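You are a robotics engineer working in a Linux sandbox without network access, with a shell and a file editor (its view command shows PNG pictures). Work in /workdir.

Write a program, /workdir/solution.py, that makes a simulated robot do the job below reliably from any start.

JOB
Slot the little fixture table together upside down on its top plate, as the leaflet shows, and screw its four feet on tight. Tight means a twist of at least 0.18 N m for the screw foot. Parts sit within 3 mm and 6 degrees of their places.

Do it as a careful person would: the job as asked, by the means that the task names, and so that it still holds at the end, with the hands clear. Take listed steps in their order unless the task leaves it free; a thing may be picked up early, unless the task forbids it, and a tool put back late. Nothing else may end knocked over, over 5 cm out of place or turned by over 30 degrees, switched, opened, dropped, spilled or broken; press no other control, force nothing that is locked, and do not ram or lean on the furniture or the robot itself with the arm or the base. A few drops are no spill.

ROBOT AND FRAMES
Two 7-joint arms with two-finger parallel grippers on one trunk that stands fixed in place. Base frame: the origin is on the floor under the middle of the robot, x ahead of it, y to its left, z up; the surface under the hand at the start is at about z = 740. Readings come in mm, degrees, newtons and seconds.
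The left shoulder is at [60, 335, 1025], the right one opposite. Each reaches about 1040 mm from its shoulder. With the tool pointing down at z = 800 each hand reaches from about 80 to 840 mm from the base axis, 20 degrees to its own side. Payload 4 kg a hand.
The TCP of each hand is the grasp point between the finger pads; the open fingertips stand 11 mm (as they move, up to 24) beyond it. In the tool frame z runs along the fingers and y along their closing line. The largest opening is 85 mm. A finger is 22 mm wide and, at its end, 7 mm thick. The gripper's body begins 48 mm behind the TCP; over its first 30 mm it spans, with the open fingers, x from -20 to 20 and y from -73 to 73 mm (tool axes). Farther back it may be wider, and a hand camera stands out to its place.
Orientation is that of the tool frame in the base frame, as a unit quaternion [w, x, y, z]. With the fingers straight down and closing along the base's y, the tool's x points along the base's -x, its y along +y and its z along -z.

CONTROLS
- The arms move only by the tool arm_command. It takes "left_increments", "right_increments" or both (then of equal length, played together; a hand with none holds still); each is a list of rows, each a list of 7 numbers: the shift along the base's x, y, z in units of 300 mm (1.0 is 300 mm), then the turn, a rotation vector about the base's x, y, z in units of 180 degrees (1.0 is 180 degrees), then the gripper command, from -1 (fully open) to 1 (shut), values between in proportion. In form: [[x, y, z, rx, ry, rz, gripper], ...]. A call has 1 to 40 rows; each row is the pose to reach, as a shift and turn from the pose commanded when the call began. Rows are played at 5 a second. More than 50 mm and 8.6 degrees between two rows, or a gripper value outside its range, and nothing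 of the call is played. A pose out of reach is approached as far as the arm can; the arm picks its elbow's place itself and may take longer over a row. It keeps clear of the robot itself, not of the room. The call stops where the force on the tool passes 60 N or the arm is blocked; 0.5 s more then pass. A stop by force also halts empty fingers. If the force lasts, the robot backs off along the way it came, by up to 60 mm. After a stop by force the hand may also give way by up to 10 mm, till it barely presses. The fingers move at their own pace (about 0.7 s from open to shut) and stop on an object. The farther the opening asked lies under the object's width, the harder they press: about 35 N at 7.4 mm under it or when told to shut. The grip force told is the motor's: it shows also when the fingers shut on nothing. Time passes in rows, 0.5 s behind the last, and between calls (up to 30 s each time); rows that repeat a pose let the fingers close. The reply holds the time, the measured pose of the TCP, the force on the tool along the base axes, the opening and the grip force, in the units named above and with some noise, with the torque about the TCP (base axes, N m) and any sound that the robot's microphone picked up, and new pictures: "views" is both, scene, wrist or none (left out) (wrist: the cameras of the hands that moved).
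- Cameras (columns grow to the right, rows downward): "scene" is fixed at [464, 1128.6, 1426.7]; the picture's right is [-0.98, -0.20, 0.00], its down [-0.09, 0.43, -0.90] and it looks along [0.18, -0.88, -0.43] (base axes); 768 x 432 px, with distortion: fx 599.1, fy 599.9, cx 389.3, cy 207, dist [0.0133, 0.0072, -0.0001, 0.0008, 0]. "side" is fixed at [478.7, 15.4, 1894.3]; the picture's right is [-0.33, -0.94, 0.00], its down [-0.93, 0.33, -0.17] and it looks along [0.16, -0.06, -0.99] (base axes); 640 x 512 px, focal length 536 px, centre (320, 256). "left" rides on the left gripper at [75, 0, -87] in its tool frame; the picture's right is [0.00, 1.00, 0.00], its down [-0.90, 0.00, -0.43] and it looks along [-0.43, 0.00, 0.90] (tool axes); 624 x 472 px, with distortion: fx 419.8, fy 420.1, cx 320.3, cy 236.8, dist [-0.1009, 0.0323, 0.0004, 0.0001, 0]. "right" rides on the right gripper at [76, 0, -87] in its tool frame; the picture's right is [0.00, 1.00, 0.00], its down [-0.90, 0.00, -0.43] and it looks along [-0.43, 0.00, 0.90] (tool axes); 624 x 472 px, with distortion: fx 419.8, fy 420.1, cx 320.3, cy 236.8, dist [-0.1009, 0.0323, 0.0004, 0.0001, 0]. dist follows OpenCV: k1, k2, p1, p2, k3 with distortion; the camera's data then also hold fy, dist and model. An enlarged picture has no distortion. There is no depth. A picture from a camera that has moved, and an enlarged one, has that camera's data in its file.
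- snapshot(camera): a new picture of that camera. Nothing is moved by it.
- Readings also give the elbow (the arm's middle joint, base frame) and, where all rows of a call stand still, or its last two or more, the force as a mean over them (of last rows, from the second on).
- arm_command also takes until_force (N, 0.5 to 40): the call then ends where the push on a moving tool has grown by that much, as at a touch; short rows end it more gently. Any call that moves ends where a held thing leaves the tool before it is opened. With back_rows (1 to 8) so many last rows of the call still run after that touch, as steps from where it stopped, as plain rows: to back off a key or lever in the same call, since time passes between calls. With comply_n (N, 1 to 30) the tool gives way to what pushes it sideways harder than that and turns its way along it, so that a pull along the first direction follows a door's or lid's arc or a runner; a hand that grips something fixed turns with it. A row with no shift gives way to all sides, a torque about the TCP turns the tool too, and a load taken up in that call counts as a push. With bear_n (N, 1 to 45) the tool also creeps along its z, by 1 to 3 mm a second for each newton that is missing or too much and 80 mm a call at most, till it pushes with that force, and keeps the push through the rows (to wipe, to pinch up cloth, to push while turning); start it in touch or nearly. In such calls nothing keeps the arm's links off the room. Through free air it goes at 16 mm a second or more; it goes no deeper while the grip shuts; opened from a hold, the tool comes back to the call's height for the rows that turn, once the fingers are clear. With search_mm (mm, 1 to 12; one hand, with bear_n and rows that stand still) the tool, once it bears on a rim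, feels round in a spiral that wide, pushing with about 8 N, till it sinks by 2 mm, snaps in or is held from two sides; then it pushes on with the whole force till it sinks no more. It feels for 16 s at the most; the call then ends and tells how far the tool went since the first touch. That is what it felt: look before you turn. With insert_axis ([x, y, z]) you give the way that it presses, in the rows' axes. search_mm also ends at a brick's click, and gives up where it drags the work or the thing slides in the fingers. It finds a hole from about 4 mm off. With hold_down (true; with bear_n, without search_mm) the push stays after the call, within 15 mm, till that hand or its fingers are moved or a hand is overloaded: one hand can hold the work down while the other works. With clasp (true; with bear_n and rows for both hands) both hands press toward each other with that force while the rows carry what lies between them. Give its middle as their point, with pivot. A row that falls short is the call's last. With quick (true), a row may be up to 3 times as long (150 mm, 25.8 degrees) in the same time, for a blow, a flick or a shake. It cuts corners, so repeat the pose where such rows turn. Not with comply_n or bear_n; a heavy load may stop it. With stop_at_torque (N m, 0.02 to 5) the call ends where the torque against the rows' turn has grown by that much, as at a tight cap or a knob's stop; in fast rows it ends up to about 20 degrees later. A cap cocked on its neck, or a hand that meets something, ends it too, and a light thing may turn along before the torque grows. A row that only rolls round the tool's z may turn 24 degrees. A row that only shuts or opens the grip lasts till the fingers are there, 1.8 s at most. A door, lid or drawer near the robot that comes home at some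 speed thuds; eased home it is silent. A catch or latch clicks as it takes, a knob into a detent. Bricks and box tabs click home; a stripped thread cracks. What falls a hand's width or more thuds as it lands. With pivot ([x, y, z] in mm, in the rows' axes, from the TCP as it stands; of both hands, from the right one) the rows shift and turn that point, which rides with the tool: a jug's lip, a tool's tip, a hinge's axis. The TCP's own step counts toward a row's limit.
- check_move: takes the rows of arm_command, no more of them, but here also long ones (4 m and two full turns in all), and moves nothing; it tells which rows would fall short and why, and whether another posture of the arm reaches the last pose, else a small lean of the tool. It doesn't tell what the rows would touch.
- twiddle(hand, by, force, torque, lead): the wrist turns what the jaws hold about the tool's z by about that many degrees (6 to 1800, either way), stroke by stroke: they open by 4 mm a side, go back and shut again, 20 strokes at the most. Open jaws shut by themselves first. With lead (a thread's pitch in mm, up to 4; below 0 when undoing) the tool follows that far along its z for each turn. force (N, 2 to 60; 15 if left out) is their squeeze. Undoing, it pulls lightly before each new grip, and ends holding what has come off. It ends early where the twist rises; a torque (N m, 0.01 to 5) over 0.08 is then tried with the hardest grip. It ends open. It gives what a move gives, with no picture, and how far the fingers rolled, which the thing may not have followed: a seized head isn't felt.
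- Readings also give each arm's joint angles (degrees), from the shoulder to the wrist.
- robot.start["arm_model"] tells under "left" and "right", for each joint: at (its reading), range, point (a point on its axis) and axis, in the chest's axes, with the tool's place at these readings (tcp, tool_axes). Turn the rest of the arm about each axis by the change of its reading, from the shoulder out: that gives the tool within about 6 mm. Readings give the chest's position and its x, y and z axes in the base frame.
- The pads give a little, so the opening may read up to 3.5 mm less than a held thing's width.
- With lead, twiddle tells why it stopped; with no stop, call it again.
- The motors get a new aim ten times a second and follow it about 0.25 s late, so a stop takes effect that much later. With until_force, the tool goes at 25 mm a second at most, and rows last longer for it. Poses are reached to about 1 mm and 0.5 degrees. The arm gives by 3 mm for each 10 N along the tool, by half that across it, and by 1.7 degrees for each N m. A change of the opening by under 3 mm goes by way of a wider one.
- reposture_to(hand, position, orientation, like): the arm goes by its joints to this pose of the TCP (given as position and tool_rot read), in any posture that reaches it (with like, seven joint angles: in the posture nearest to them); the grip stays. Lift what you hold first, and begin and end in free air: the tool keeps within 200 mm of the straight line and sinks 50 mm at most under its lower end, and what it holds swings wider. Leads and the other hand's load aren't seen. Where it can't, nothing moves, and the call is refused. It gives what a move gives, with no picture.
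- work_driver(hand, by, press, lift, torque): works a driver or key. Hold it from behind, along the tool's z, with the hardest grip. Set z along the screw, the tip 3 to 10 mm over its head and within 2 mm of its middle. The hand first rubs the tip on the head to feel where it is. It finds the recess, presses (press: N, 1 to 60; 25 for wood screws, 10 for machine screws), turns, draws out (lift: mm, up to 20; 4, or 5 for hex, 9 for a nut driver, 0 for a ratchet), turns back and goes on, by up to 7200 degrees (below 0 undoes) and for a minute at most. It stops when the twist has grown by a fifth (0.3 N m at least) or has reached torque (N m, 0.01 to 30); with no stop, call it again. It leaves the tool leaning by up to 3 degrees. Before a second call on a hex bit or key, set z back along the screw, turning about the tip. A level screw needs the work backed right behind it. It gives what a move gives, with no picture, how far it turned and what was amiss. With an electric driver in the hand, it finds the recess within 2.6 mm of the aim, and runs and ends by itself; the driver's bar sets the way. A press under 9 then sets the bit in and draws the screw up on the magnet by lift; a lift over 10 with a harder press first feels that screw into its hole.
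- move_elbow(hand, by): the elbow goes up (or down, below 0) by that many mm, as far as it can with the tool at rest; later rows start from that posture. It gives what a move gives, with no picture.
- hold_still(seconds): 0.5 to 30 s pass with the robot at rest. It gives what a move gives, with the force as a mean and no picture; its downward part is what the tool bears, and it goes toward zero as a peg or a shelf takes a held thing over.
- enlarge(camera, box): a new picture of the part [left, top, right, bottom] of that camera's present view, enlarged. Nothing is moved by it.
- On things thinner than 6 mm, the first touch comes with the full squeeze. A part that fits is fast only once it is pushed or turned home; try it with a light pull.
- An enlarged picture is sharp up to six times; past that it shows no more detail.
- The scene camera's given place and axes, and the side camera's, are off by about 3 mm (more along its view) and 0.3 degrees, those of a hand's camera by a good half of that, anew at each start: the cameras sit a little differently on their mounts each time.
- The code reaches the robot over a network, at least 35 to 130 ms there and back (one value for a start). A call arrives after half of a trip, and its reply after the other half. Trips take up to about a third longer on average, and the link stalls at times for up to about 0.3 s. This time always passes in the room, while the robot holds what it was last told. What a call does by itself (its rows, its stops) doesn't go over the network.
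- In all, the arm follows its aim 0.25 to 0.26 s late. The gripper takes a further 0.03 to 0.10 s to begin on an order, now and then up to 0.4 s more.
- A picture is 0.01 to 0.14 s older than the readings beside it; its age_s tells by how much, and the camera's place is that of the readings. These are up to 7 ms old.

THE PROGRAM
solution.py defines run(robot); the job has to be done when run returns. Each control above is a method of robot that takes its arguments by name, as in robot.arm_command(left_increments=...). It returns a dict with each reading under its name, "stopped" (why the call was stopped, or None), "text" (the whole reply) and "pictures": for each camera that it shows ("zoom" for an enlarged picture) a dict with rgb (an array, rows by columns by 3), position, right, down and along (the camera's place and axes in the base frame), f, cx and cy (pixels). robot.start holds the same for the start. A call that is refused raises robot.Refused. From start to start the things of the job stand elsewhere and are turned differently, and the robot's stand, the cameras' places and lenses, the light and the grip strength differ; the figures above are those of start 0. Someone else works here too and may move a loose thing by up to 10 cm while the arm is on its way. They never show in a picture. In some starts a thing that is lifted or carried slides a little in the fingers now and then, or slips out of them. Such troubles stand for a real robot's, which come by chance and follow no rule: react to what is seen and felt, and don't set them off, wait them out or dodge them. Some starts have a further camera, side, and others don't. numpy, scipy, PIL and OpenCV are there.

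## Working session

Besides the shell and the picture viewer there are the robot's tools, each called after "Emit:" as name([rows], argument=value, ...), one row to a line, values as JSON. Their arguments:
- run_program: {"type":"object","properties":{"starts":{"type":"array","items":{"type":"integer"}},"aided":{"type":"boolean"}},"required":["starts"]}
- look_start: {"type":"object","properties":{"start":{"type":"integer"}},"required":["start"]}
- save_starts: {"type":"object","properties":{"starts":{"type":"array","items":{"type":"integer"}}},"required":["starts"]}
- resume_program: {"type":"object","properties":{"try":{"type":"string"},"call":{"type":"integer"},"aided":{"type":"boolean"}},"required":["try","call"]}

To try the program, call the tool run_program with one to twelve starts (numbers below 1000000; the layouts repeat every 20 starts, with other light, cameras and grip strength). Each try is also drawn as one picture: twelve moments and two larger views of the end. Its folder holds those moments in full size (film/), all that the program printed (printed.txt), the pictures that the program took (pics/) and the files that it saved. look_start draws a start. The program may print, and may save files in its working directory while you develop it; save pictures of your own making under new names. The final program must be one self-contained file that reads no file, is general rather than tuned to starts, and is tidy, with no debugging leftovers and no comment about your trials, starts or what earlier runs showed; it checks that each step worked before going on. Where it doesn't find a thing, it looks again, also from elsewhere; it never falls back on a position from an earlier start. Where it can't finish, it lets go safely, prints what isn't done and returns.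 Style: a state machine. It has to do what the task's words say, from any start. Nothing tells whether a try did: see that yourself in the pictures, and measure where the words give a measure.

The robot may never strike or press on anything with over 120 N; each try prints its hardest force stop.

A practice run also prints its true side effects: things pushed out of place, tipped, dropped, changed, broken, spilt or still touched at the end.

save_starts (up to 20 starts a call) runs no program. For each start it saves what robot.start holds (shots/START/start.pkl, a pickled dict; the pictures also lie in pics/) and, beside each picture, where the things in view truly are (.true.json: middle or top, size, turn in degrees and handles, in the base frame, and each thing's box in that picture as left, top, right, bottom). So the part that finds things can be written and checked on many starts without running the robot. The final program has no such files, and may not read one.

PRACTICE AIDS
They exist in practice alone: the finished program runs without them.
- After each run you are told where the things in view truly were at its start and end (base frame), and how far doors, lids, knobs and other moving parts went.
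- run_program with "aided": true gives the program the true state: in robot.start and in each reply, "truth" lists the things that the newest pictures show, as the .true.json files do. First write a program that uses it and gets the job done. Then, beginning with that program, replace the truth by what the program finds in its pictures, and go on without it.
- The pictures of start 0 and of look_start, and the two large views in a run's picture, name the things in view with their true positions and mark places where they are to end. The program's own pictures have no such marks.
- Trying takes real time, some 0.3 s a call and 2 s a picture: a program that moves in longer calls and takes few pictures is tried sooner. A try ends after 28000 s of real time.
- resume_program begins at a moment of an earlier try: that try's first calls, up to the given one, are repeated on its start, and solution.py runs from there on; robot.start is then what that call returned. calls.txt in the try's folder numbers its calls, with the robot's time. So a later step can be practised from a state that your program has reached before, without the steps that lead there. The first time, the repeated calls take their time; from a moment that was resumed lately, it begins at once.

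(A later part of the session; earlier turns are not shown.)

View /workdir/v/a.png

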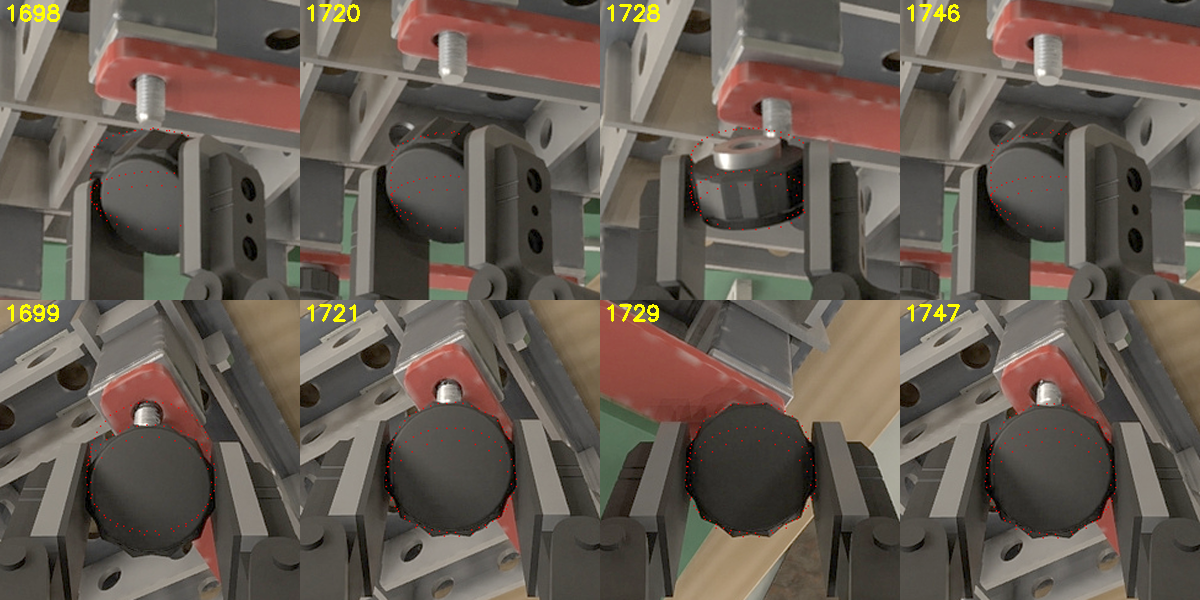

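```bash
cd /workdir && wc -l src/*.py && ls runs 2>/dev/null | tail -5; ls
```

```text
    86 src/00_head.py
   268 src/10_shapes.py
   117 src/15_hand.py
   270 src/20_vision.py
   263 src/30_arm.py
   408 src/40_bench.py
   215 src/50_plan.py
   141 src/55_moves.py
   550 src/60_job.py
  2318 total
029_start68
029_start70
029_start72
029_start75
029_start78
exp
log.txt
meta.pkl
pics
runs
shots
solution.py
src
start0
tools
v
worlds
```

```bash
cd /workdir && cat src/60_job.py
```

```text
# ---------------------------------------------------------------- the job

MOST_SETBACKS, MOST_ERRANDS, MOST_ATTEMPTS, MOST_STROKES = 14, 200, 5, 18
PITCH = 1.25
STROKE = 210.0
TIGHT = 0.28
TURNING_HAND = Shape("turning hand", [], [peg(106, -175, -78), peg(75, -92, -15)])
BERTH = Shape("berth", [], [peg(90, 0, 100)])


def hook(arm, plate):
    """The pose at which the arm's fingertips stand on the bench behind the plate's far edge."""
    for lean in range(14, 46):
        pose = (plate @ shift(106, 100 * arm.side, -6) @ turn(Z, 180) @ turn(Y, lean) @ DOWN
                @ shift(HALF_PAD, 0, -finger_reach(30)))
        if np.isfinite(arm.strain(raised(pose, HOVER))):
            break
    return pose


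def building_site(arms, plate):
    """The plate's pose once it is near enough for a hand to stand upright over each of its corners."""
    tools = np.array([shift(x, y, 140) @ DOWN for x, y in CORNERS])
    far_rib = shift(LONG_RIB_X[0], 0, 70)
    for pull in range(0, 160, 2):
        site = plate @ shift(-pull)
        corners = np.min([arm.posture(site @ tools)[0] for arm in arms], axis=0)
        leaning = [arm.posture(site @ far_rib @ turn(X, -30 * arm.side) @ DOWN)[0] for arm in arms]
        if max(*corners, *leaning) < LONGEST_STRETCH - 20:
            break
    return site


def stroke(start, axis, degrees):
    """Rows that turn the tool from the start down a thread round the upright through the axis point."""
    return [shift(*axis) @ shift(z=-PITCH * angle / 360) @ turn(Z, -angle) @ shift(*-axis) @ start
            for angle in np.linspace(0, degrees, int(abs(degrees) / 22) + 2)]


def wound_back(arm, poses):
    """That one of the tool's poses which leaves the wrist a full stroke."""
    return np.argmin(abs(arm.posture(poses)[2] + STROKE / 2))


class Job:
    """The state machine.  Each state is a method that does its step, checks it and gives the next state."""

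    def __init__(self, robot):
        self.rig = Rig(robot)
        self.arms = self.rig.arms
        self.bench = Bench()
        self.mover = Mover(self.arms, self.bench)
        self.home = None
        self.trouble_spot = None
        self.view_is_stale = True
        self.setbacks = self.fumbles = self.errands = self.pulls = 0
        self.wanted = []
        self.planner = self.transfer = self.seat = self.slack_foot = None

    def run(self):
        state, most_filled = self.survey, 0
        while state:
            try:
                state = state()
            except Setback as setback:
                print(f"Setback: {setback}.")
                self.setbacks += 1
                if state == self.finish:
                    break
                state = self.recover if self.setbacks < MOST_SETBACKS + MOST_ATTEMPTS else self.finish
            if len(self.bench.filled) > most_filled:
                most_filled, self.setbacks = len(self.bench.filled), 0
                for arm in self.arms:
                    arm.dead_ends.clear()
        self.report()

    def report(self):
        for shape in HANDLING:
            if self.bench.open_seats(shape):
                print(f"Not done: {len(self.bench.open_seats(shape))} x {shape.name} not fitted.")
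        if self.slack_foot is not None:
            print("Not done: a screw foot is not tight.")

    @property
    def carrier(self):
        return next((arm for arm in self.arms if arm.held), None)

    @property
    def site(self):
        """Where the table is built: where its plate lies, unless that has yet to be drawn near."""
        plate = self.bench.plate
        if self.bench.filled or self.pulls >= MOST_ATTEMPTS:
            return plate
        site = building_site(self.arms, plate @ turn(Z, heading(self.home) - heading(plate)))
        return site if length(site[:3, 3] - plate[:3, 3]) > 10 else plate

    @property
    def pull(self):
        return length(self.site[:3, 3] - self.bench.plate[:3, 3])

    def corridor(self):
        """The room that the table takes up, on its way nearer and while it is built."""
        half = self.pull / 2
        return Thing(Shape("corridor", [], [block(100 + half, 150, -6, 110, -half)]), self.bench.plate)

    # ------------------------------------------------------------ looking

    def survey(self):
        """Look over the bench and find everything on it."""
        bench = self.bench
        pictures = self.mover.sweep()
        for arm in self.arms:
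            arm.wood = wood_colour([picture for picture in pictures if picture.arm is arm])
        guess, _ = find_board(PLATE, pictures, [])
        if self.home is None:
            bench.plate = guess
            bench.fixtures = list(filter(None, [find_leaflet(pictures, bench.things())]))
            pictures += self.align_cameras(pictures)
        if not bench.follow_table(pictures, guesses=[guess]):
            raise Setback("the top plate is not to be seen")
        if self.home is None:
            self.home = bench.plate
        bench.review_seats(pictures)
        self.find_parts(pictures)
        self.count_fallen_into_place()
        self.view_is_stale = False
        return self.choose

    def find_parts(self, pictures):
        """Take stock, with close looks at what is doubtful and a second sweep for what is missing."""
        bench, visited, swept = self.bench, [], False
        spots = [] if self.trouble_spot is None else [self.trouble_spot]
        for _ in range(4):
            for spot in spots:
                if all(length(spot - earlier) > 70 for earlier in visited):
                    pictures += self.mover.look(self.mover.nearer_arm(spot), spot)
                    visited.append(spot)
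            bench.take_stock(pictures)
            spots = [part.middle for part in bench.loose
                     if part.doubtful and all(length(part.middle - earlier) > 70 for earlier in visited)]
            if not swept and any(map(bench.missing, HANDLING)):
                pictures, swept = pictures + self.mover.sweep(), True
            elif not spots:
                break

    def align_cameras(self, earlier=()):
        """Calibrate both hands' cameras on the plate; gives the pictures taken for it."""
        bench = self.bench
        pictures = [picture for arm in self.arms for picture in self.mover.look(arm, bench.plate[:3, 3])]
        for _ in range(4):
            bench.plate = calibrate(self.arms, bench.plate, [*earlier, *pictures], bench.loose)
        return pictures

    def count_fallen_into_place(self):
        bench = self.bench
        for part in list(bench.loose):
            for number in bench.open_seats(part.shape) if part.shape is not FOOT else []:
                goals = turns_of(part.shape, bench.plate @ SEATS[number].pose)
                misses = length(carry(goals, part.shape.spine) - carry(part.pose, part.shape.spine))
                if misses.max(axis=1).min() < 3:
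                    bench.loose.remove(part)
                    bench.filled |= {number}

    def side_pictures(self, worker, part):
        """Pictures of a part at the worker's hand from both cameras."""
        return [worker.other.picture(carry(part.pose, part.shape.corners(40))), worker.picture()]

    def measure_hold(self, arm, pictures):
        """Find how the part sits in the fingers, where it may have slid."""
        shape, others, tool = arm.held.shape, self.bench.things(), arm.pose
        freedom = in_axes(tool, [5, 0.3, 5, 0.1 if arm.grasp.square else 8, 0.1 if shape is FOOT else 5, 0.3])
        swing = 0 if shape is FOOT else min(6.0, 400 / length(shape.high))
        fits = [fit(shape, arm.load.pose, pictures, others, freedom)]
        for span in (7, 14, 28):
            steps = grid_of_steps(in_axes(tool, [span, 0, min(span, 12), 0, swing * span / 10, 0])[::2], (21, 11, 9))
            fits.append(fit(shape, slide_onto(shape, arm.load.pose, pictures, others, steps), pictures, others, freedom))
            best = max(fits, key=lambda each: each[1] - 0.01 * length(each[0][:3, 3] - arm.load.middle))
            if best[1] > PLAIN or span > length(shape.high) / 2:
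                break
        if best[1] < SURE:
            raise Setback(f"the {shape.name} does not show in the {arm.name} hand as it should")
        arm.held.pose = inverse(tool) @ best[0]

    # ------------------------------------------------------------ deciding

    def choose(self):
        """Decide what comes next: clearing the way, bringing the plate near, or the next seat."""
        bench = self.bench
        self.errands += 1
        if self.errands > MOST_ERRANDS:
            return self.finish
        if self.view_is_stale:
            return self.survey
        if self.slack_foot is not None:
            return self.tighten
        if not bench.open_seats():
            return self.push_back
        self.seat = bench.open_seats()[0]
        shape = SEATS[self.seat].shape
        parts = self.parts_in_the_way()
        if not parts and self.pull:
            return self.draw_near
        self.wanted = parts or [part for part in bench.loose if part.shape is shape]
        if not self.wanted:
            raise Setback(f"no {shape.name} is to be seen")
        return self.fetch if self.plan(self.wanted, None if self.pull else shape) else self.make_room

    def make_room(self):
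        """Decide how to free a part that no hand can take: set aside what hinders, or draw it into the open."""
        self.setbacks += 1
        for part in sorted(self.wanted, key=lambda each: not each.doubtful) if self.setbacks < MOST_SETBACKS else []:
            self.trouble_spot = part.middle
            planner = self.planner_for(part, None)
            if self.plan(planner.hindrances(), None, [Thing(BERTH, shift(*part.middle))]):
                return self.fetch
            self.planner, self.transfer = planner, planner.drag()
            if self.transfer:
                return self.drag
        raise Setback(f"no hand can take the {self.wanted[0].shape.name}")

    def parts_in_the_way(self):
        """Loose parts where the table is to be, where the hands pull it, or leaning on other parts."""
        bench, corridor = self.bench, self.corridor()
        hooks = [hook(arm, bench.plate) for arm in self.arms]
        flat_parts = [part for part in bench.loose if part.shape not in (LEG, FOOT)]
        return [part for part in bench.loose
                if clearance(part.shape.skin(), part.pose, [corridor], 50.0)[0] < (40 if part.shape is LEG else 10)
                or self.pull and clearance(hand_skin(30), hooks, [part]).min() < 5
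                or part not in flat_parts and clearance(part.shape.skin(4.0), part.pose, flat_parts)[0] < 4]

    def planner_for(self, part, due, keep_out=()):
        """A planner that takes the part to the next seat if it has the due shape, and else aside."""
        seats = [self.seat] if part.shape is due else self.bench.open_seats(part.shape)
        hooks = [Thing(hand_shape(30), hook(arm, self.bench.plate)) for arm in self.arms if self.pull]
        return Planner(self.arms, self.bench, part, [self.site @ SEATS[number].pose for number in seats],
                       [self.corridor(), *hooks, *keep_out], part.shape is not due)

    def plan(self, parts, due, keep_out=()):
        """Settle on the cheapest transfer of one of the parts; tells whether there is one."""
        for self.planner in sorted((self.planner_for(part, due, keep_out) for part in parts), key=Planner.outlook):
            self.transfer = self.planner.transfer(self.planner.picking)
            if self.transfer:
                return True
        return False

    def deliver(self):
        """Decide where the part in the hand goes; after two setbacks with it, it is set down first."""
        hold = self.planner.hold_of(self.carrier)
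        self.transfer = self.planner.transfer(hold) if self.fumbles < 2 else self.planner.way_out(hold)
        if self.transfer is None:
            raise Setback(f"there is no place for the {self.carrier.held.shape.name}")
        if self.transfer.rest is not None:
            return self.set_down
        if self.transfer.meeting is not None:
            return self.hand_over
        return self.start_thread if self.carrier.held.shape is FOOT else self.slot_in

    # ------------------------------------------------------------ moving the plate

    def draw_near(self):
        """Pull the plate into reach by its far edge, with both hands."""
        bench, site = self.bench, self.site
        self.pulls += 1
        way = step_between(bench.plate, site @ shift(-13))
        plates = [nudged(bench.plate, way * share) for share in np.linspace(0, 1, int(length(way) / 4) + 2)]
        routes = {}
        for arm in self.arms:
            start = hook(arm, bench.plate)
            self.mover.travel(arm, raised(start, HOVER), 30)
            if not arm.move(raised(start, -8), pace=3, until_force=3):
                raise Setback("a hand does not feel the bench behind the plate")
            ground = arm.aim[2, 3] - start[2, 3]
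            routes[arm] = [raised(start, ground - 4), *(raised(hook(arm, plate), ground - 8) for plate in plates),
                           *(raised(hook(arm, site @ shift(back)), ground + back) for back in (-8, -4, 0, 3))]
        self.rig.play(routes)
        for arm in self.arms:
            arm.lift(70)
        guesses, middle = plates[::-3], site[:3, 3]
        if not bench.follow_table(self.mover.look(self.mover.nearer_arm(middle), middle, ROUND[2:3]), (), guesses):
            raise Setback("the plate is not where it was pulled to")
        if not self.pull:
            self.align_cameras()
        return self.choose

    def push_back(self):
        """Push the finished table back to where its plate lay."""
        bench = self.bench
        if self.home[0, 3] - bench.plate[0, 3] < 3:
            return self.finish
        touch = (shift(LONG_RIB_X[-1] - 2, 0, 14) @ turn(Z, 180) @ turn(Y, 6) @ DOWN
                 @ shift(-HALF_PAD, 0, -finger_reach(WIDEST)))
        arm = self.mover.nearer_arm(bench.plate[:3, 3])
        ready = bench.plate @ shift(-10) @ touch
        self.mover.park(arm.other)
        self.mover.travel(arm, raised(ready, 60), WIDEST)
        if arm.move(ready, pace=5, until_force=8):
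            raise Setback("the hand met something on its way down to push the table")
        goal = self.home @ touch
        stopped = arm.move(bench.plate @ touch, goal, pace=5, until_force=40)
        for _ in range(MOST_ATTEMPTS):
            lag = step_between(arm.pose, goal) * [1, 1, 0, 0, 0, 1]
            if stopped or length(lag) < 1:
                break
            stopped = arm.move(nudged(arm.aim, 0.8 * lag), pace=3, until_force=30)
        bench.plate = nudged(self.home, step_between(goal, arm.pose) * [1, 1, 0, 0, 0, 1])
        self.home = bench.plate
        arm.move(bench.plate @ shift(-10) @ touch, pace=8)
        arm.lift(120)
        return self.finish

    # ------------------------------------------------------------ moving the parts

    def fetch(self):
        """Go to the chosen part, see that it is still there, and pick it up."""
        part, arm, grasp = self.planner.part, self.transfer.arm, self.transfer.grasp
        self.trouble_spot, expected = part.middle, part.pose
        self.mover.travel(arm, arm.within_reach(part.pose @ grasp.pose @ BACKED_OFF), grasp.opening)
        if not self.bench.follow_part(part, [arm.picture()]):
            raise Setback(f"the {part.shape.name} is no longer where it was seen")
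        if length(step_between(expected, part.pose)) > 4:
            return self.choose
        self.bench.loose.remove(part)
        self.fumbles = self.bench.misses[part.shape] = 0
        self.take(arm, part, grasp, grasp.thin)
        arm.lift(45)
        return self.deliver

    def take(self, arm, part, grasp, feel):
        """Shut the hand on the part; with feel, as low as the ground beside it allows."""
        tool = part.pose @ grasp.pose
        self.bench.mishaps.append(tool)
        stopped = arm.move(tool @ shift(z=-40), tool @ shift(z=6 * grasp.thin), pace=5, until_force=4 if feel else 9)
        if stopped and carry(inverse(tool), arm.pose[:3, 3])[2] < -4:
            raise Setback(f"the {arm.name} hand met something on its way to the {part.shape.name}")
        if stopped:
            growth = finger_reach(grasp.width) - finger_reach(grasp.opening)
            arm.move(arm.aim @ shift(z=-growth) if grasp.square else raised(arm.aim, -2.5))
        arm.grip(0)
        arm.grasp = grasp
        if not -max(2.0, grasp.width / 8) < arm.width - grasp.width < (3 if grasp.square else 10):
            arm.let_go()
            raise Setback(f"the {arm.name} hand has not got hold of the {part.shape.name}")
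        self.bench.mishaps.pop()
        arm.held = Thing(part.shape, inverse(grasp.pose))
        arm.held.pose[::2, 3] = (inverse(arm.pose) @ part.pose)[::2, 3]

    def hand_over(self):
        """Pass the part to the other hand."""
        giver, taker, grasp = self.carrier, self.carrier.other, self.transfer.second
        self.mover.travel(giver, self.transfer.meeting @ giver.grasp.pose)
        self.mover.travel(taker, self.transfer.meeting @ grasp.pose @ BACKED_OFF, grasp.opening + 10)
        self.measure_hold(giver, [taker.picture(), giver.picture()])
        self.take(taker, giver.load, grasp, False)
        giver.let_go()
        self.mover.park(giver)
        return self.deliver

    def set_down(self):
        """Leave the part at its rest on the bench."""
        arm = self.carrier
        part, tool = Thing(arm.held.shape, self.transfer.rest), self.transfer.rest @ inverse(arm.held.pose)
        self.mover.travel(arm, arm.within_reach(raised(tool, 2 * HOVER)))
        arm.move(arm.within_reach(raised(tool, -HOVER)), pace=4, until_force=5)
        self.bench.loose.append(part)
        self.trouble_spot = part.middle
        arm.let_go()
        if not self.bench.follow_part(part, [arm.picture()], 16.0):
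            raise Setback(f"the {part.shape.name} did not stay as it was set down")
        return self.choose

    def drag(self):
        """Press the fingertips on the part and slide it into the open."""
        part, (arm, tool, shifts) = self.planner.part, self.transfer
        self.mover.travel(arm, raised(tool, HOVER), NEARLY_SHUT)
        if not arm.move(raised(tool, -45), pace=3, until_force=5):
            raise Setback(f"the {arm.name} hand does not feel the {part.shape.name}")
        arm.move(raised(arm.aim, -9), pace=3)
        arm.play([shift(*by) @ arm.aim for by in shifts], until_force=18)
        arm.lift(70)
        arm.trim()
        self.trouble_spot, self.view_is_stale = part.middle + shifts[-1], True
        return self.survey

    # ------------------------------------------------------------ fitting the parts

    def line_up(self, arm, place, keep_out=()):
        """Hold the part just over where it enters its place on the plate, going by both cameras."""
        bench, entry = self.bench, HANDLING[arm.held.shape].entry
        self.mover.travel(arm, arm.within_reach(raised(bench.plate @ place, entry + HOVER) @ inverse(arm.held.pose)))
        self.mover.watch(arm, arm.load, [Thing(shape, arm.pose) for shape in keep_out])
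        for _ in range(MOST_ATTEMPTS):
            pictures = self.side_pictures(arm, arm.load)
            if not bench.follow_table(pictures, [arm.load]):
                raise Setback("the table is no longer where it was")
            self.measure_hold(arm, pictures)
            over = raised(bench.plate @ place, entry + 6)
            if length(step_between(arm.load.pose, over)[:5]) < 2:
                break
            if arm.move(over @ inverse(arm.held.pose), pace=5, until_force=9):
                raise Setback(f"the {arm.held.shape.name} met something over its seat")
            arm.trim(0.5)
        return bench.plate @ place @ inverse(arm.held.pose)

    def slot_in(self):
        """Lower the part into its seat, feeling for the way in where it catches, and let go."""
        arm, bench = self.carrier, self.bench
        shape = arm.held.shape
        entry = HANDLING[shape].entry
        place = min(turns_of(shape, SEATS[self.seat].pose), key=lambda way: (
            arm.strain(bench.plate @ way @ arm.grasp.pose)
            + 100 * (not has_room(arm.grasp, bench.plate @ way, bench.things()))))
        for _ in range(MOST_ATTEMPTS):
            tool = self.line_up(arm, place)
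            arm.move(raised(tool, entry + 3), raised(tool, -6), pace=2.5, until_force=8)
            if self.is_home(arm, place):
                return self.release
            arm.play([arm.aim] * 2, bear_n=11, search_mm=3, insert_axis=[0, 0, -1])
            if self.is_home(arm, place):
                return self.release
            arm.aim = arm.pose
            arm.lift(entry + HOVER - rise(arm.load, bench.plate @ place))
            arm.trim()
        raise Setback(f"the {shape.name} does not go into its seat")

    def is_home(self, arm, place):
        """Whether the hand's height and the pictures agree that the held part is down in its seat."""
        if rise(arm.load, self.bench.plate @ place) > 4.5:
            return False
        pictures = self.side_pictures(arm, arm.load)
        return self.bench.follow_table(pictures, [arm.load]) and self.bench.is_seated(self.seat, pictures)

    def release(self):
        """Let go of the seated part and see that it stays."""
        arm = self.carrier
        part = arm.load
        self.trouble_spot = part.middle
        self.bench.filled |= {self.seat}
        arm.let_go()
        if not self.bench.is_seated(self.seat, self.side_pictures(arm, part)):
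            self.bench.filled -= {self.seat}
            self.bench.loose.append(part)
            raise Setback(f"the {part.shape.name} did not stay in its seat")
        return self.choose

    def start_thread(self):
        """Set the foot on its stud and give it the first stroke."""
        arm, bench = self.carrier, self.bench
        entry = HANDLING[FOOT].entry
        for attempt in range(MOST_ATTEMPTS):
            places = np.array([SEATS[self.seat].pose @ turn(Z, yaw) for yaw in range(0, 360, 10)])
            place = places[wound_back(arm, bench.plate @ places @ inverse(arm.held.pose))]
            tool = self.line_up(arm, place, [TURNING_HAND])
            goal = bench.plate @ place
            arm.move(raised(tool, entry + 3), raised(tool, entry - 8), pace=2.5, until_force=5)
            if attempt:
                arm.play([arm.aim] * 2, bear_n=5, search_mm=3)
                arm.aim = arm.pose
            arm.play(stroke(raised(arm.aim, -3), goal[:3, 3], STROKE), stop_at_torque=0.15)
            self.measure_hold(arm, self.side_pictures(arm, arm.load))
            off = step_between(goal, arm.load.pose)
            if length(off[:2]) < 3 and off[2] < entry - 2:
                bench.filled |= {self.seat}
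                self.slack_foot = self.seat
                arm.let_go()
                return self.tighten
            arm.lift(HOVER)
            arm.trim()
        raise Setback("the screw foot does not take on its stud")

    def tighten(self):
        """Screw the foot down, stroke by stroke, till it is tight."""
        foot = Thing(FOOT, self.bench.plate @ SEATS[self.slack_foot].pose)
        self.trouble_spot = foot.middle
        tools = np.array([foot.pose @ shift(z=finger_reach(34) - 4) @ turn(Z, yaw) @ DOWN for yaw in range(0, 360, 10)])
        arm = min(self.arms, key=lambda each: each.strain(tools).min() + length(each.aim[:3, 3] - foot.middle) / 30)
        start = tools[wound_back(arm, tools)]
        self.mover.travel(arm, arm.within_reach(start @ BACKED_OFF), 46)
        start = start @ turn(Z, -STROKE / 2 - arm.roll)
        if arm.move(raised(start, 25), start, pace=6, until_force=9):
            raise Setback("the hand met something on its way to the screw foot")
        self.mover.watch(arm, foot, [Thing(TURNING_HAND, start)])
        for _ in range(MOST_STROKES):
            arm.grip(0)
            if arm.width < 28:
                break
            if arm.play(stroke(start, foot.middle, STROKE), stop_at_torque=0.12) and self.pull_tight(arm):
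                break
            arm.opening = 46
            turned = heading(inverse(start @ turn(Z, STROKE / 2)) @ arm.aim) + STROKE / 2
            arm.play([arm.aim] + stroke(start, foot.middle, turned)[::-1])
        tight = arm.reading("torque")[2] > TIGHT
        arm.grip(52)
        arm.lift(50)
        if not (tight and self.bench.is_seated(self.slack_foot, self.side_pictures(arm, foot))):
            raise Setback("the screw foot has not come down tight")
        self.slack_foot = None
        return self.choose

    @staticmethod
    def pull_tight(arm):
        """Turn on by small steps; tells whether the twist has reached and kept its measure."""
        twists = [0.0]
        while len(twists) < 30 and min(twists[-2:]) <= TIGHT:
            arm.play([arm.aim @ turn(Z, np.interp(twists[-1], TIGHT * np.array([0.5, 1, 1.2]), (3.0, 1.2, 0.7)))] * 3)
            twists.append(arm.reading("torque")[2])
        return min(twists[-2:]) > TIGHT

    # ------------------------------------------------------------ setbacks and the end

    def recover(self):
        """Get the hands clear after a setback; then go on with the part in the hand, or look again."""
        self.view_is_stale = True
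        self.fumbles += 1
        for arm in self.arms:
            arm.trim()
            if arm.opening == 0 and not arm.held:
                self.trouble_spot = np.r_[arm.pose[:2, 3], BENCH_HEIGHT + 20]
                arm.grip(min(arm.width + 18, WIDEST))
            if not arm.held and clearance(arm.skin(), arm.pose, self.mover.obstacles(arm))[0] < 10:
                arm.move(arm.within_reach(arm.aim @ BACKED_OFF), pace=12)
        arm = self.carrier
        if arm is None:
            return self.survey if self.setbacks < MOST_SETBACKS else self.finish
        if self.fumbles >= MOST_ATTEMPTS:
            return self.lay_down
        if clearance(arm.skin(), arm.pose, self.bench.obstacles())[0] < 10:
            arm.lift(45)
        self.planner = self.planner.anew()
        return self.deliver

    def lay_down(self):
        """With no better way left, lower the part where it is till it touches, and let go."""
        arm = self.carrier
        self.trouble_spot = np.r_[arm.pose[:2, 3], BENCH_HEIGHT + 20]
        arm.move(arm.within_reach(raised(arm.aim, BENCH_HEIGHT - arm.aim[2, 3])), pace=5, until_force=5)
        arm.let_go()
        return self.survey

    def finish(self):
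        """Leave the hands empty and clear of the work."""
        if self.carrier:
            self.lay_down()
        for arm in self.arms:
            self.mover.park(arm)


def run(robot):
    Job(robot).run()
```

```bash
cd /workdir && ls runs | tail; grep -n "PLAN\|STATE\|Setback" runs/029_start64/log.txt 2>/dev/null | awk -F'#' '{print}' | sed -n 1,5p; ls 029_start68 | head -3; cat tools/pre; cat exp/dbg.py
```

```text
028_start62
028_start66
029_start60
029_start61
029_start64
029_start68
029_start70
029_start72
029_start75
029_start78
1:STATE survey #2 seat None t0 real2 cpu1 mem101
142:STATE choose #128 seat None t173 real479 cpu112 mem457
143:  PLAN screw foot [622.7 -142.3 756.0 y88] right grasp [-2.0 -0.5 18.4 y15 t168>15] c0.3 rest [764.0 -428.0 762.0 y-15]
144:STATE fetch #128 seat 0 t173 real483 cpu114 mem457
151:STATE deliver #134 seat 0 t212 real504 cpu114 mem457
#!/bin/bash
# pre RUN START PATTERN LINES [nth]: the log before a match
f=/workdir/runs/$(printf %03d $1)_start$2/log.txt; n=$(grep -n -E "$3" $f | sed -n "${5:-1}p" | cut -d: -f1)
sed -n "$((n-$4)),$((n+${6:-0}))p" $f | grep -v picture | sed -E 's/ J \[[^]]*\] s-?[0-9]+//; s/ real.*//; s/ +/ /g; s/stopped in row [0-9]+ \(\w+ hand\)//' | cut -c1-150


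# ================= development only
import pickle as _pickle, time as _time, builtins as _b, traceback as _tb, os as _os, resource as _res
np.set_printoptions(suppress=True, precision=1, linewidth=200)
_T0=_time.time(); _LOGF=open('log.txt','w'); _N=[2]; _META=open('meta.pkl','wb'); _J=[None]; _TRUTH=[None]
def print(*a):
    _b.print(*a,file=_LOGF); _LOGF.flush()
def pp(T):
    t=angle_between(T[:3,2],Z)
    return '[%.1f %.1f %.1f y%.0f'%(*T[:3,3],heading(T))+(' t%.0f>%.0f]'%(t,np.degrees(np.arctan2(T[1,2],T[0,2]))) if t>.5 else ']')
def _dump(*a): _pickle.dump(a,_META); _META.flush()
def _wrap(owner,name):
    def deco(f):
        old=getattr(owner,name)
        def new(*a,**k): return f(old,*a,**k)
        new.__name__=name; setattr(owner,name,new)
    return deco
@_wrap(Rig,'call')
def _(old,self,control,**a):
    _N[0]+=1; s=old(self,control,**a); r=self.readings
    h=a.get('hand') or ('left' if 'left_increments' in a else 'right')
    extra=[l[:260].replace("; the commanded pose now lies on the row's line, as far along as the tool got",'').replace('the force on the tool changed by as much as was asked','touch').replace('; the commanded pose is now the measured one','') for l in r['text'].split('\n') if not l.startswith(('left_','right_','chest','t:','truth')) and 'joints allow' not in l]
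    if control=='move_elbow': extra=[]
    o={k:(len(v) if 'incr' in k else v) for k,v in a.items() if k not in('hand','position','orientation','like','insert_axis')}
    A=self.arms[h=='right']
    print('   #%d'%_N[0],h[0],'t%.0f'%r['t'],' '.join('%s=%s'%('n' if 'incr' in k else k[:6],v) for k,v in o.items()),np.array(r[h+'_position']),'F',np.rint(r[h+'_force']).astype(int),'Tz',r[h+'_torque'][2],'w',r[h+'_grip_width'],'J',np.rint(r[h+'_joint angles']).astype(int),'s%d'%A.swivel,*extra)
    _dump('call',_N[0],{k:v for k,v in r.items() if k not in('pictures','text')})
    return s
@_wrap(Mover,'clear_way')
def _(old,self,arm,goal,o):
    r=old(arm,goal,o)
    if r is None: print('  WARN no way',arm.name,pp(arm.aim),pp(goal))
    return r
@_wrap(Mover,'unwind')
def _(old,self,arm):
    if _N[0]>40: print('  WARN unwind',arm.name,arm.joints.round())
    old(self,arm)
@_wrap(Arm,'picture')
def _(old,self,*a,**k):
    _N[0]+=1; p=old(self,*a,**k)
    if p is None: return p
    p.n=_N[0]
    cv2.imwrite('p%d.jpg'%p.n,p.rgb[:,:,::-1],[cv2.IMWRITE_JPEG_QUALITY,96,cv2.IMWRITE_JPEG_SAMPLING_FACTOR,0x111111])
    _dump('pic',p.n,dict(arm=self.name,f=p.focal,cx=p.centre[0]+.5,cy=p.centre[1]+.5,pose=p.pose,wood=self.wood,hands=[(a.width,a.pose) for a in (self,self.other)],world=_world(),truth=_TRUTH[0]))
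    print('   #%d'%p.n,self.name[0],'picture')
    return p
def _world():
    j=_J[0]; b=j.bench; t=lambda L:[(x.shape.name,x.pose) for x in L]
    return dict(plate=b.plate,filled=b.filled,fixtures=t(b.fixtures),loose=t(b.loose),loads=t([a.load for a in j.arms if a.held]))
def _state(name):
    @_wrap(Job,name)
    def _(old,self):
        _J[0]=self
        print('STATE',name,'#%d'%_N[0],'seat',self.seat,'t%.0f real%.0f cpu%.0f mem%d'%(self.rig.readings['t'],_time.time()-_T0,_time.process_time(),_res.getrusage(0).ru_maxrss/1000))
        _dump('state',_N[0],dict(name=name,world=_world(),ground=self.bench.inland.astype(np.float16) if name=='choose' else None,home=self.home,slack=self.slack_foot,arms=[(a.mount,a.wood,a.opening,a.aim) for a in self.arms],spot=self.trouble_spot))
        if _stop(self,name): raise SystemExit
        r=old(self)
        if name=='survey':
            for t in self.bench.things(): print('  thing',t.shape.name,pp(t.pose))
        if name=='make_room' and r.__name__=='drag': print('  PLAN drag',self.planner.part.shape.name,pp(self.planner.part.pose),self.transfer.arm.name,pp(self.transfer.tool),self.transfer.shifts[-1])
        if name in('choose','deliver','make_room') and self.transfer and r.__name__ in('fetch','set_down','hand_over'):
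            t=self.transfer; P=self.planner.part
            print('  PLAN',P.shape.name,pp(P.pose),t.arm.name,'grasp',pp(t.grasp.pose),'c%.1f'%t.grasp.cost,'rest '+pp(t.rest) if t.rest is not None else 'MEET '+pp(t.meeting) if t.meeting is not None else 'seat')
        return r
for _n in 'make_room drag survey choose deliver draw_near push_back fetch hand_over set_down slot_in release start_thread tighten recover lay_down finish'.split(): _state(_n)
_S=[]
_fit=fit
def fit(*a,**k):
    r=_fit(*a,**k); _S.append(r); return r
def _sup(): return ' '.join('%.2f'%s for _,s in _S[-6:])
@_wrap(Bench,'follow_table')
def _(old,self,*a,**k):
    _S.clear(); p=self.plate; r=old(self,*a,**k); print('  table',r,_sup(),pp(self.plate) if r else '',step_between(p,self.plate)[[0,1,5]] if p is not None else ''); return r
@_wrap(Bench,'follow_part')
def _(old,self,part,*a,**k):
    _S.clear(); p=part.pose; r=old(self,part,*a,**k); print('  part',part.shape.name,r,_sup(),step_between(p,part.pose)); return r
@_wrap(Bench,'is_seated')
def _(old,self,n,*a,**k):
    _S.clear(); r=old(self,n,*a,**k); print('  seated',n,r,_sup(),step_between(self.plate@SEATS[n].pose,_S[-1][0]) if _S else ''); return r
@_wrap(Job,'measure_hold')
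def _(old,self,arm,*a,**k):
    _S.clear(); p=arm.held.pose
    try: old(self,arm,*a,**k)
    finally: print('  hold',_sup(),step_between(p,arm.held.pose))
@_wrap(Job,'align_cameras')
def _(old,self,*a,**k):
    m=[x.mount for x in self.arms]; r=old(self,*a,**k); print('  mounts',*[np.round(step_between(p,x.mount),2).tolist() for p,x in zip(m,self.arms)],pp(self.bench.plate)); return r
def _stop(job,name): return False
def _prepare(job): pass
def run(robot):
    class Spy:
        def __getattr__(s,n): return getattr(robot,n)
        def check_move(s,**k):
            r=robot.check_move(**k); _N[0]+=1
            if 'short' in r['text']: print('  WARN check',r['text'].split('\n')[0][-200:].split('(',1)[-1][:90])
            return r
        def enlarge(s,**k):
            r=robot.enlarge(**k); _TRUTH[0]=r.get('truth'); return r
    j=None
    try:
        j=Job(Spy()); _J[0]=j; _prepare(j); j.run()
    except SystemExit: pass
    except Exception: print(_tb.format_exc()); _b.print(_tb.format_exc()[-600:])
    _b.print('filled',len(j.bench.filled),'setbacks',j.setbacks,'t',j.rig.readings['t'],'real %.0f cpu %.0f'%(_time.time()-_T0,_time.process_time()))
_search=search; _po=polished; _C=[]
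def polished(shape,pose,score,pictures,others):
    p,s=_po(shape,pose,score,pictures,others); _C.append([p,score,s]); return p,s
_op=opacity
def opacity(t,*a):
    r=_op(t,*a)
    for c in _C:
        if c[0] is t.pose: c.append(r)
    return r
def search(shape,pictures,others,*a,**k):
    _C.clear(); L=_search(shape,pictures,others,*a,**k); f=lambda c:'%.2f>%.2f*%.2f'%(c[1],c[2],c[3]*steadiness(Thing(shape,c[0]),others))
    print('  SEARCH',shape.name,*['%s %s'%(pp(p.pose),f(min(_C,key=lambda c:length(c[0][:3,3]-p.middle)))) for p in L],'| next',*['(%d %d %s)'%(*c[0][:2,3],f(c)) for c in _C if all(length(c[0][:3,3]-p.middle)>15 for p in L)]); return L
MOST_SETBACKS=8ls: cannot access '029_start68': No such file or directory
```

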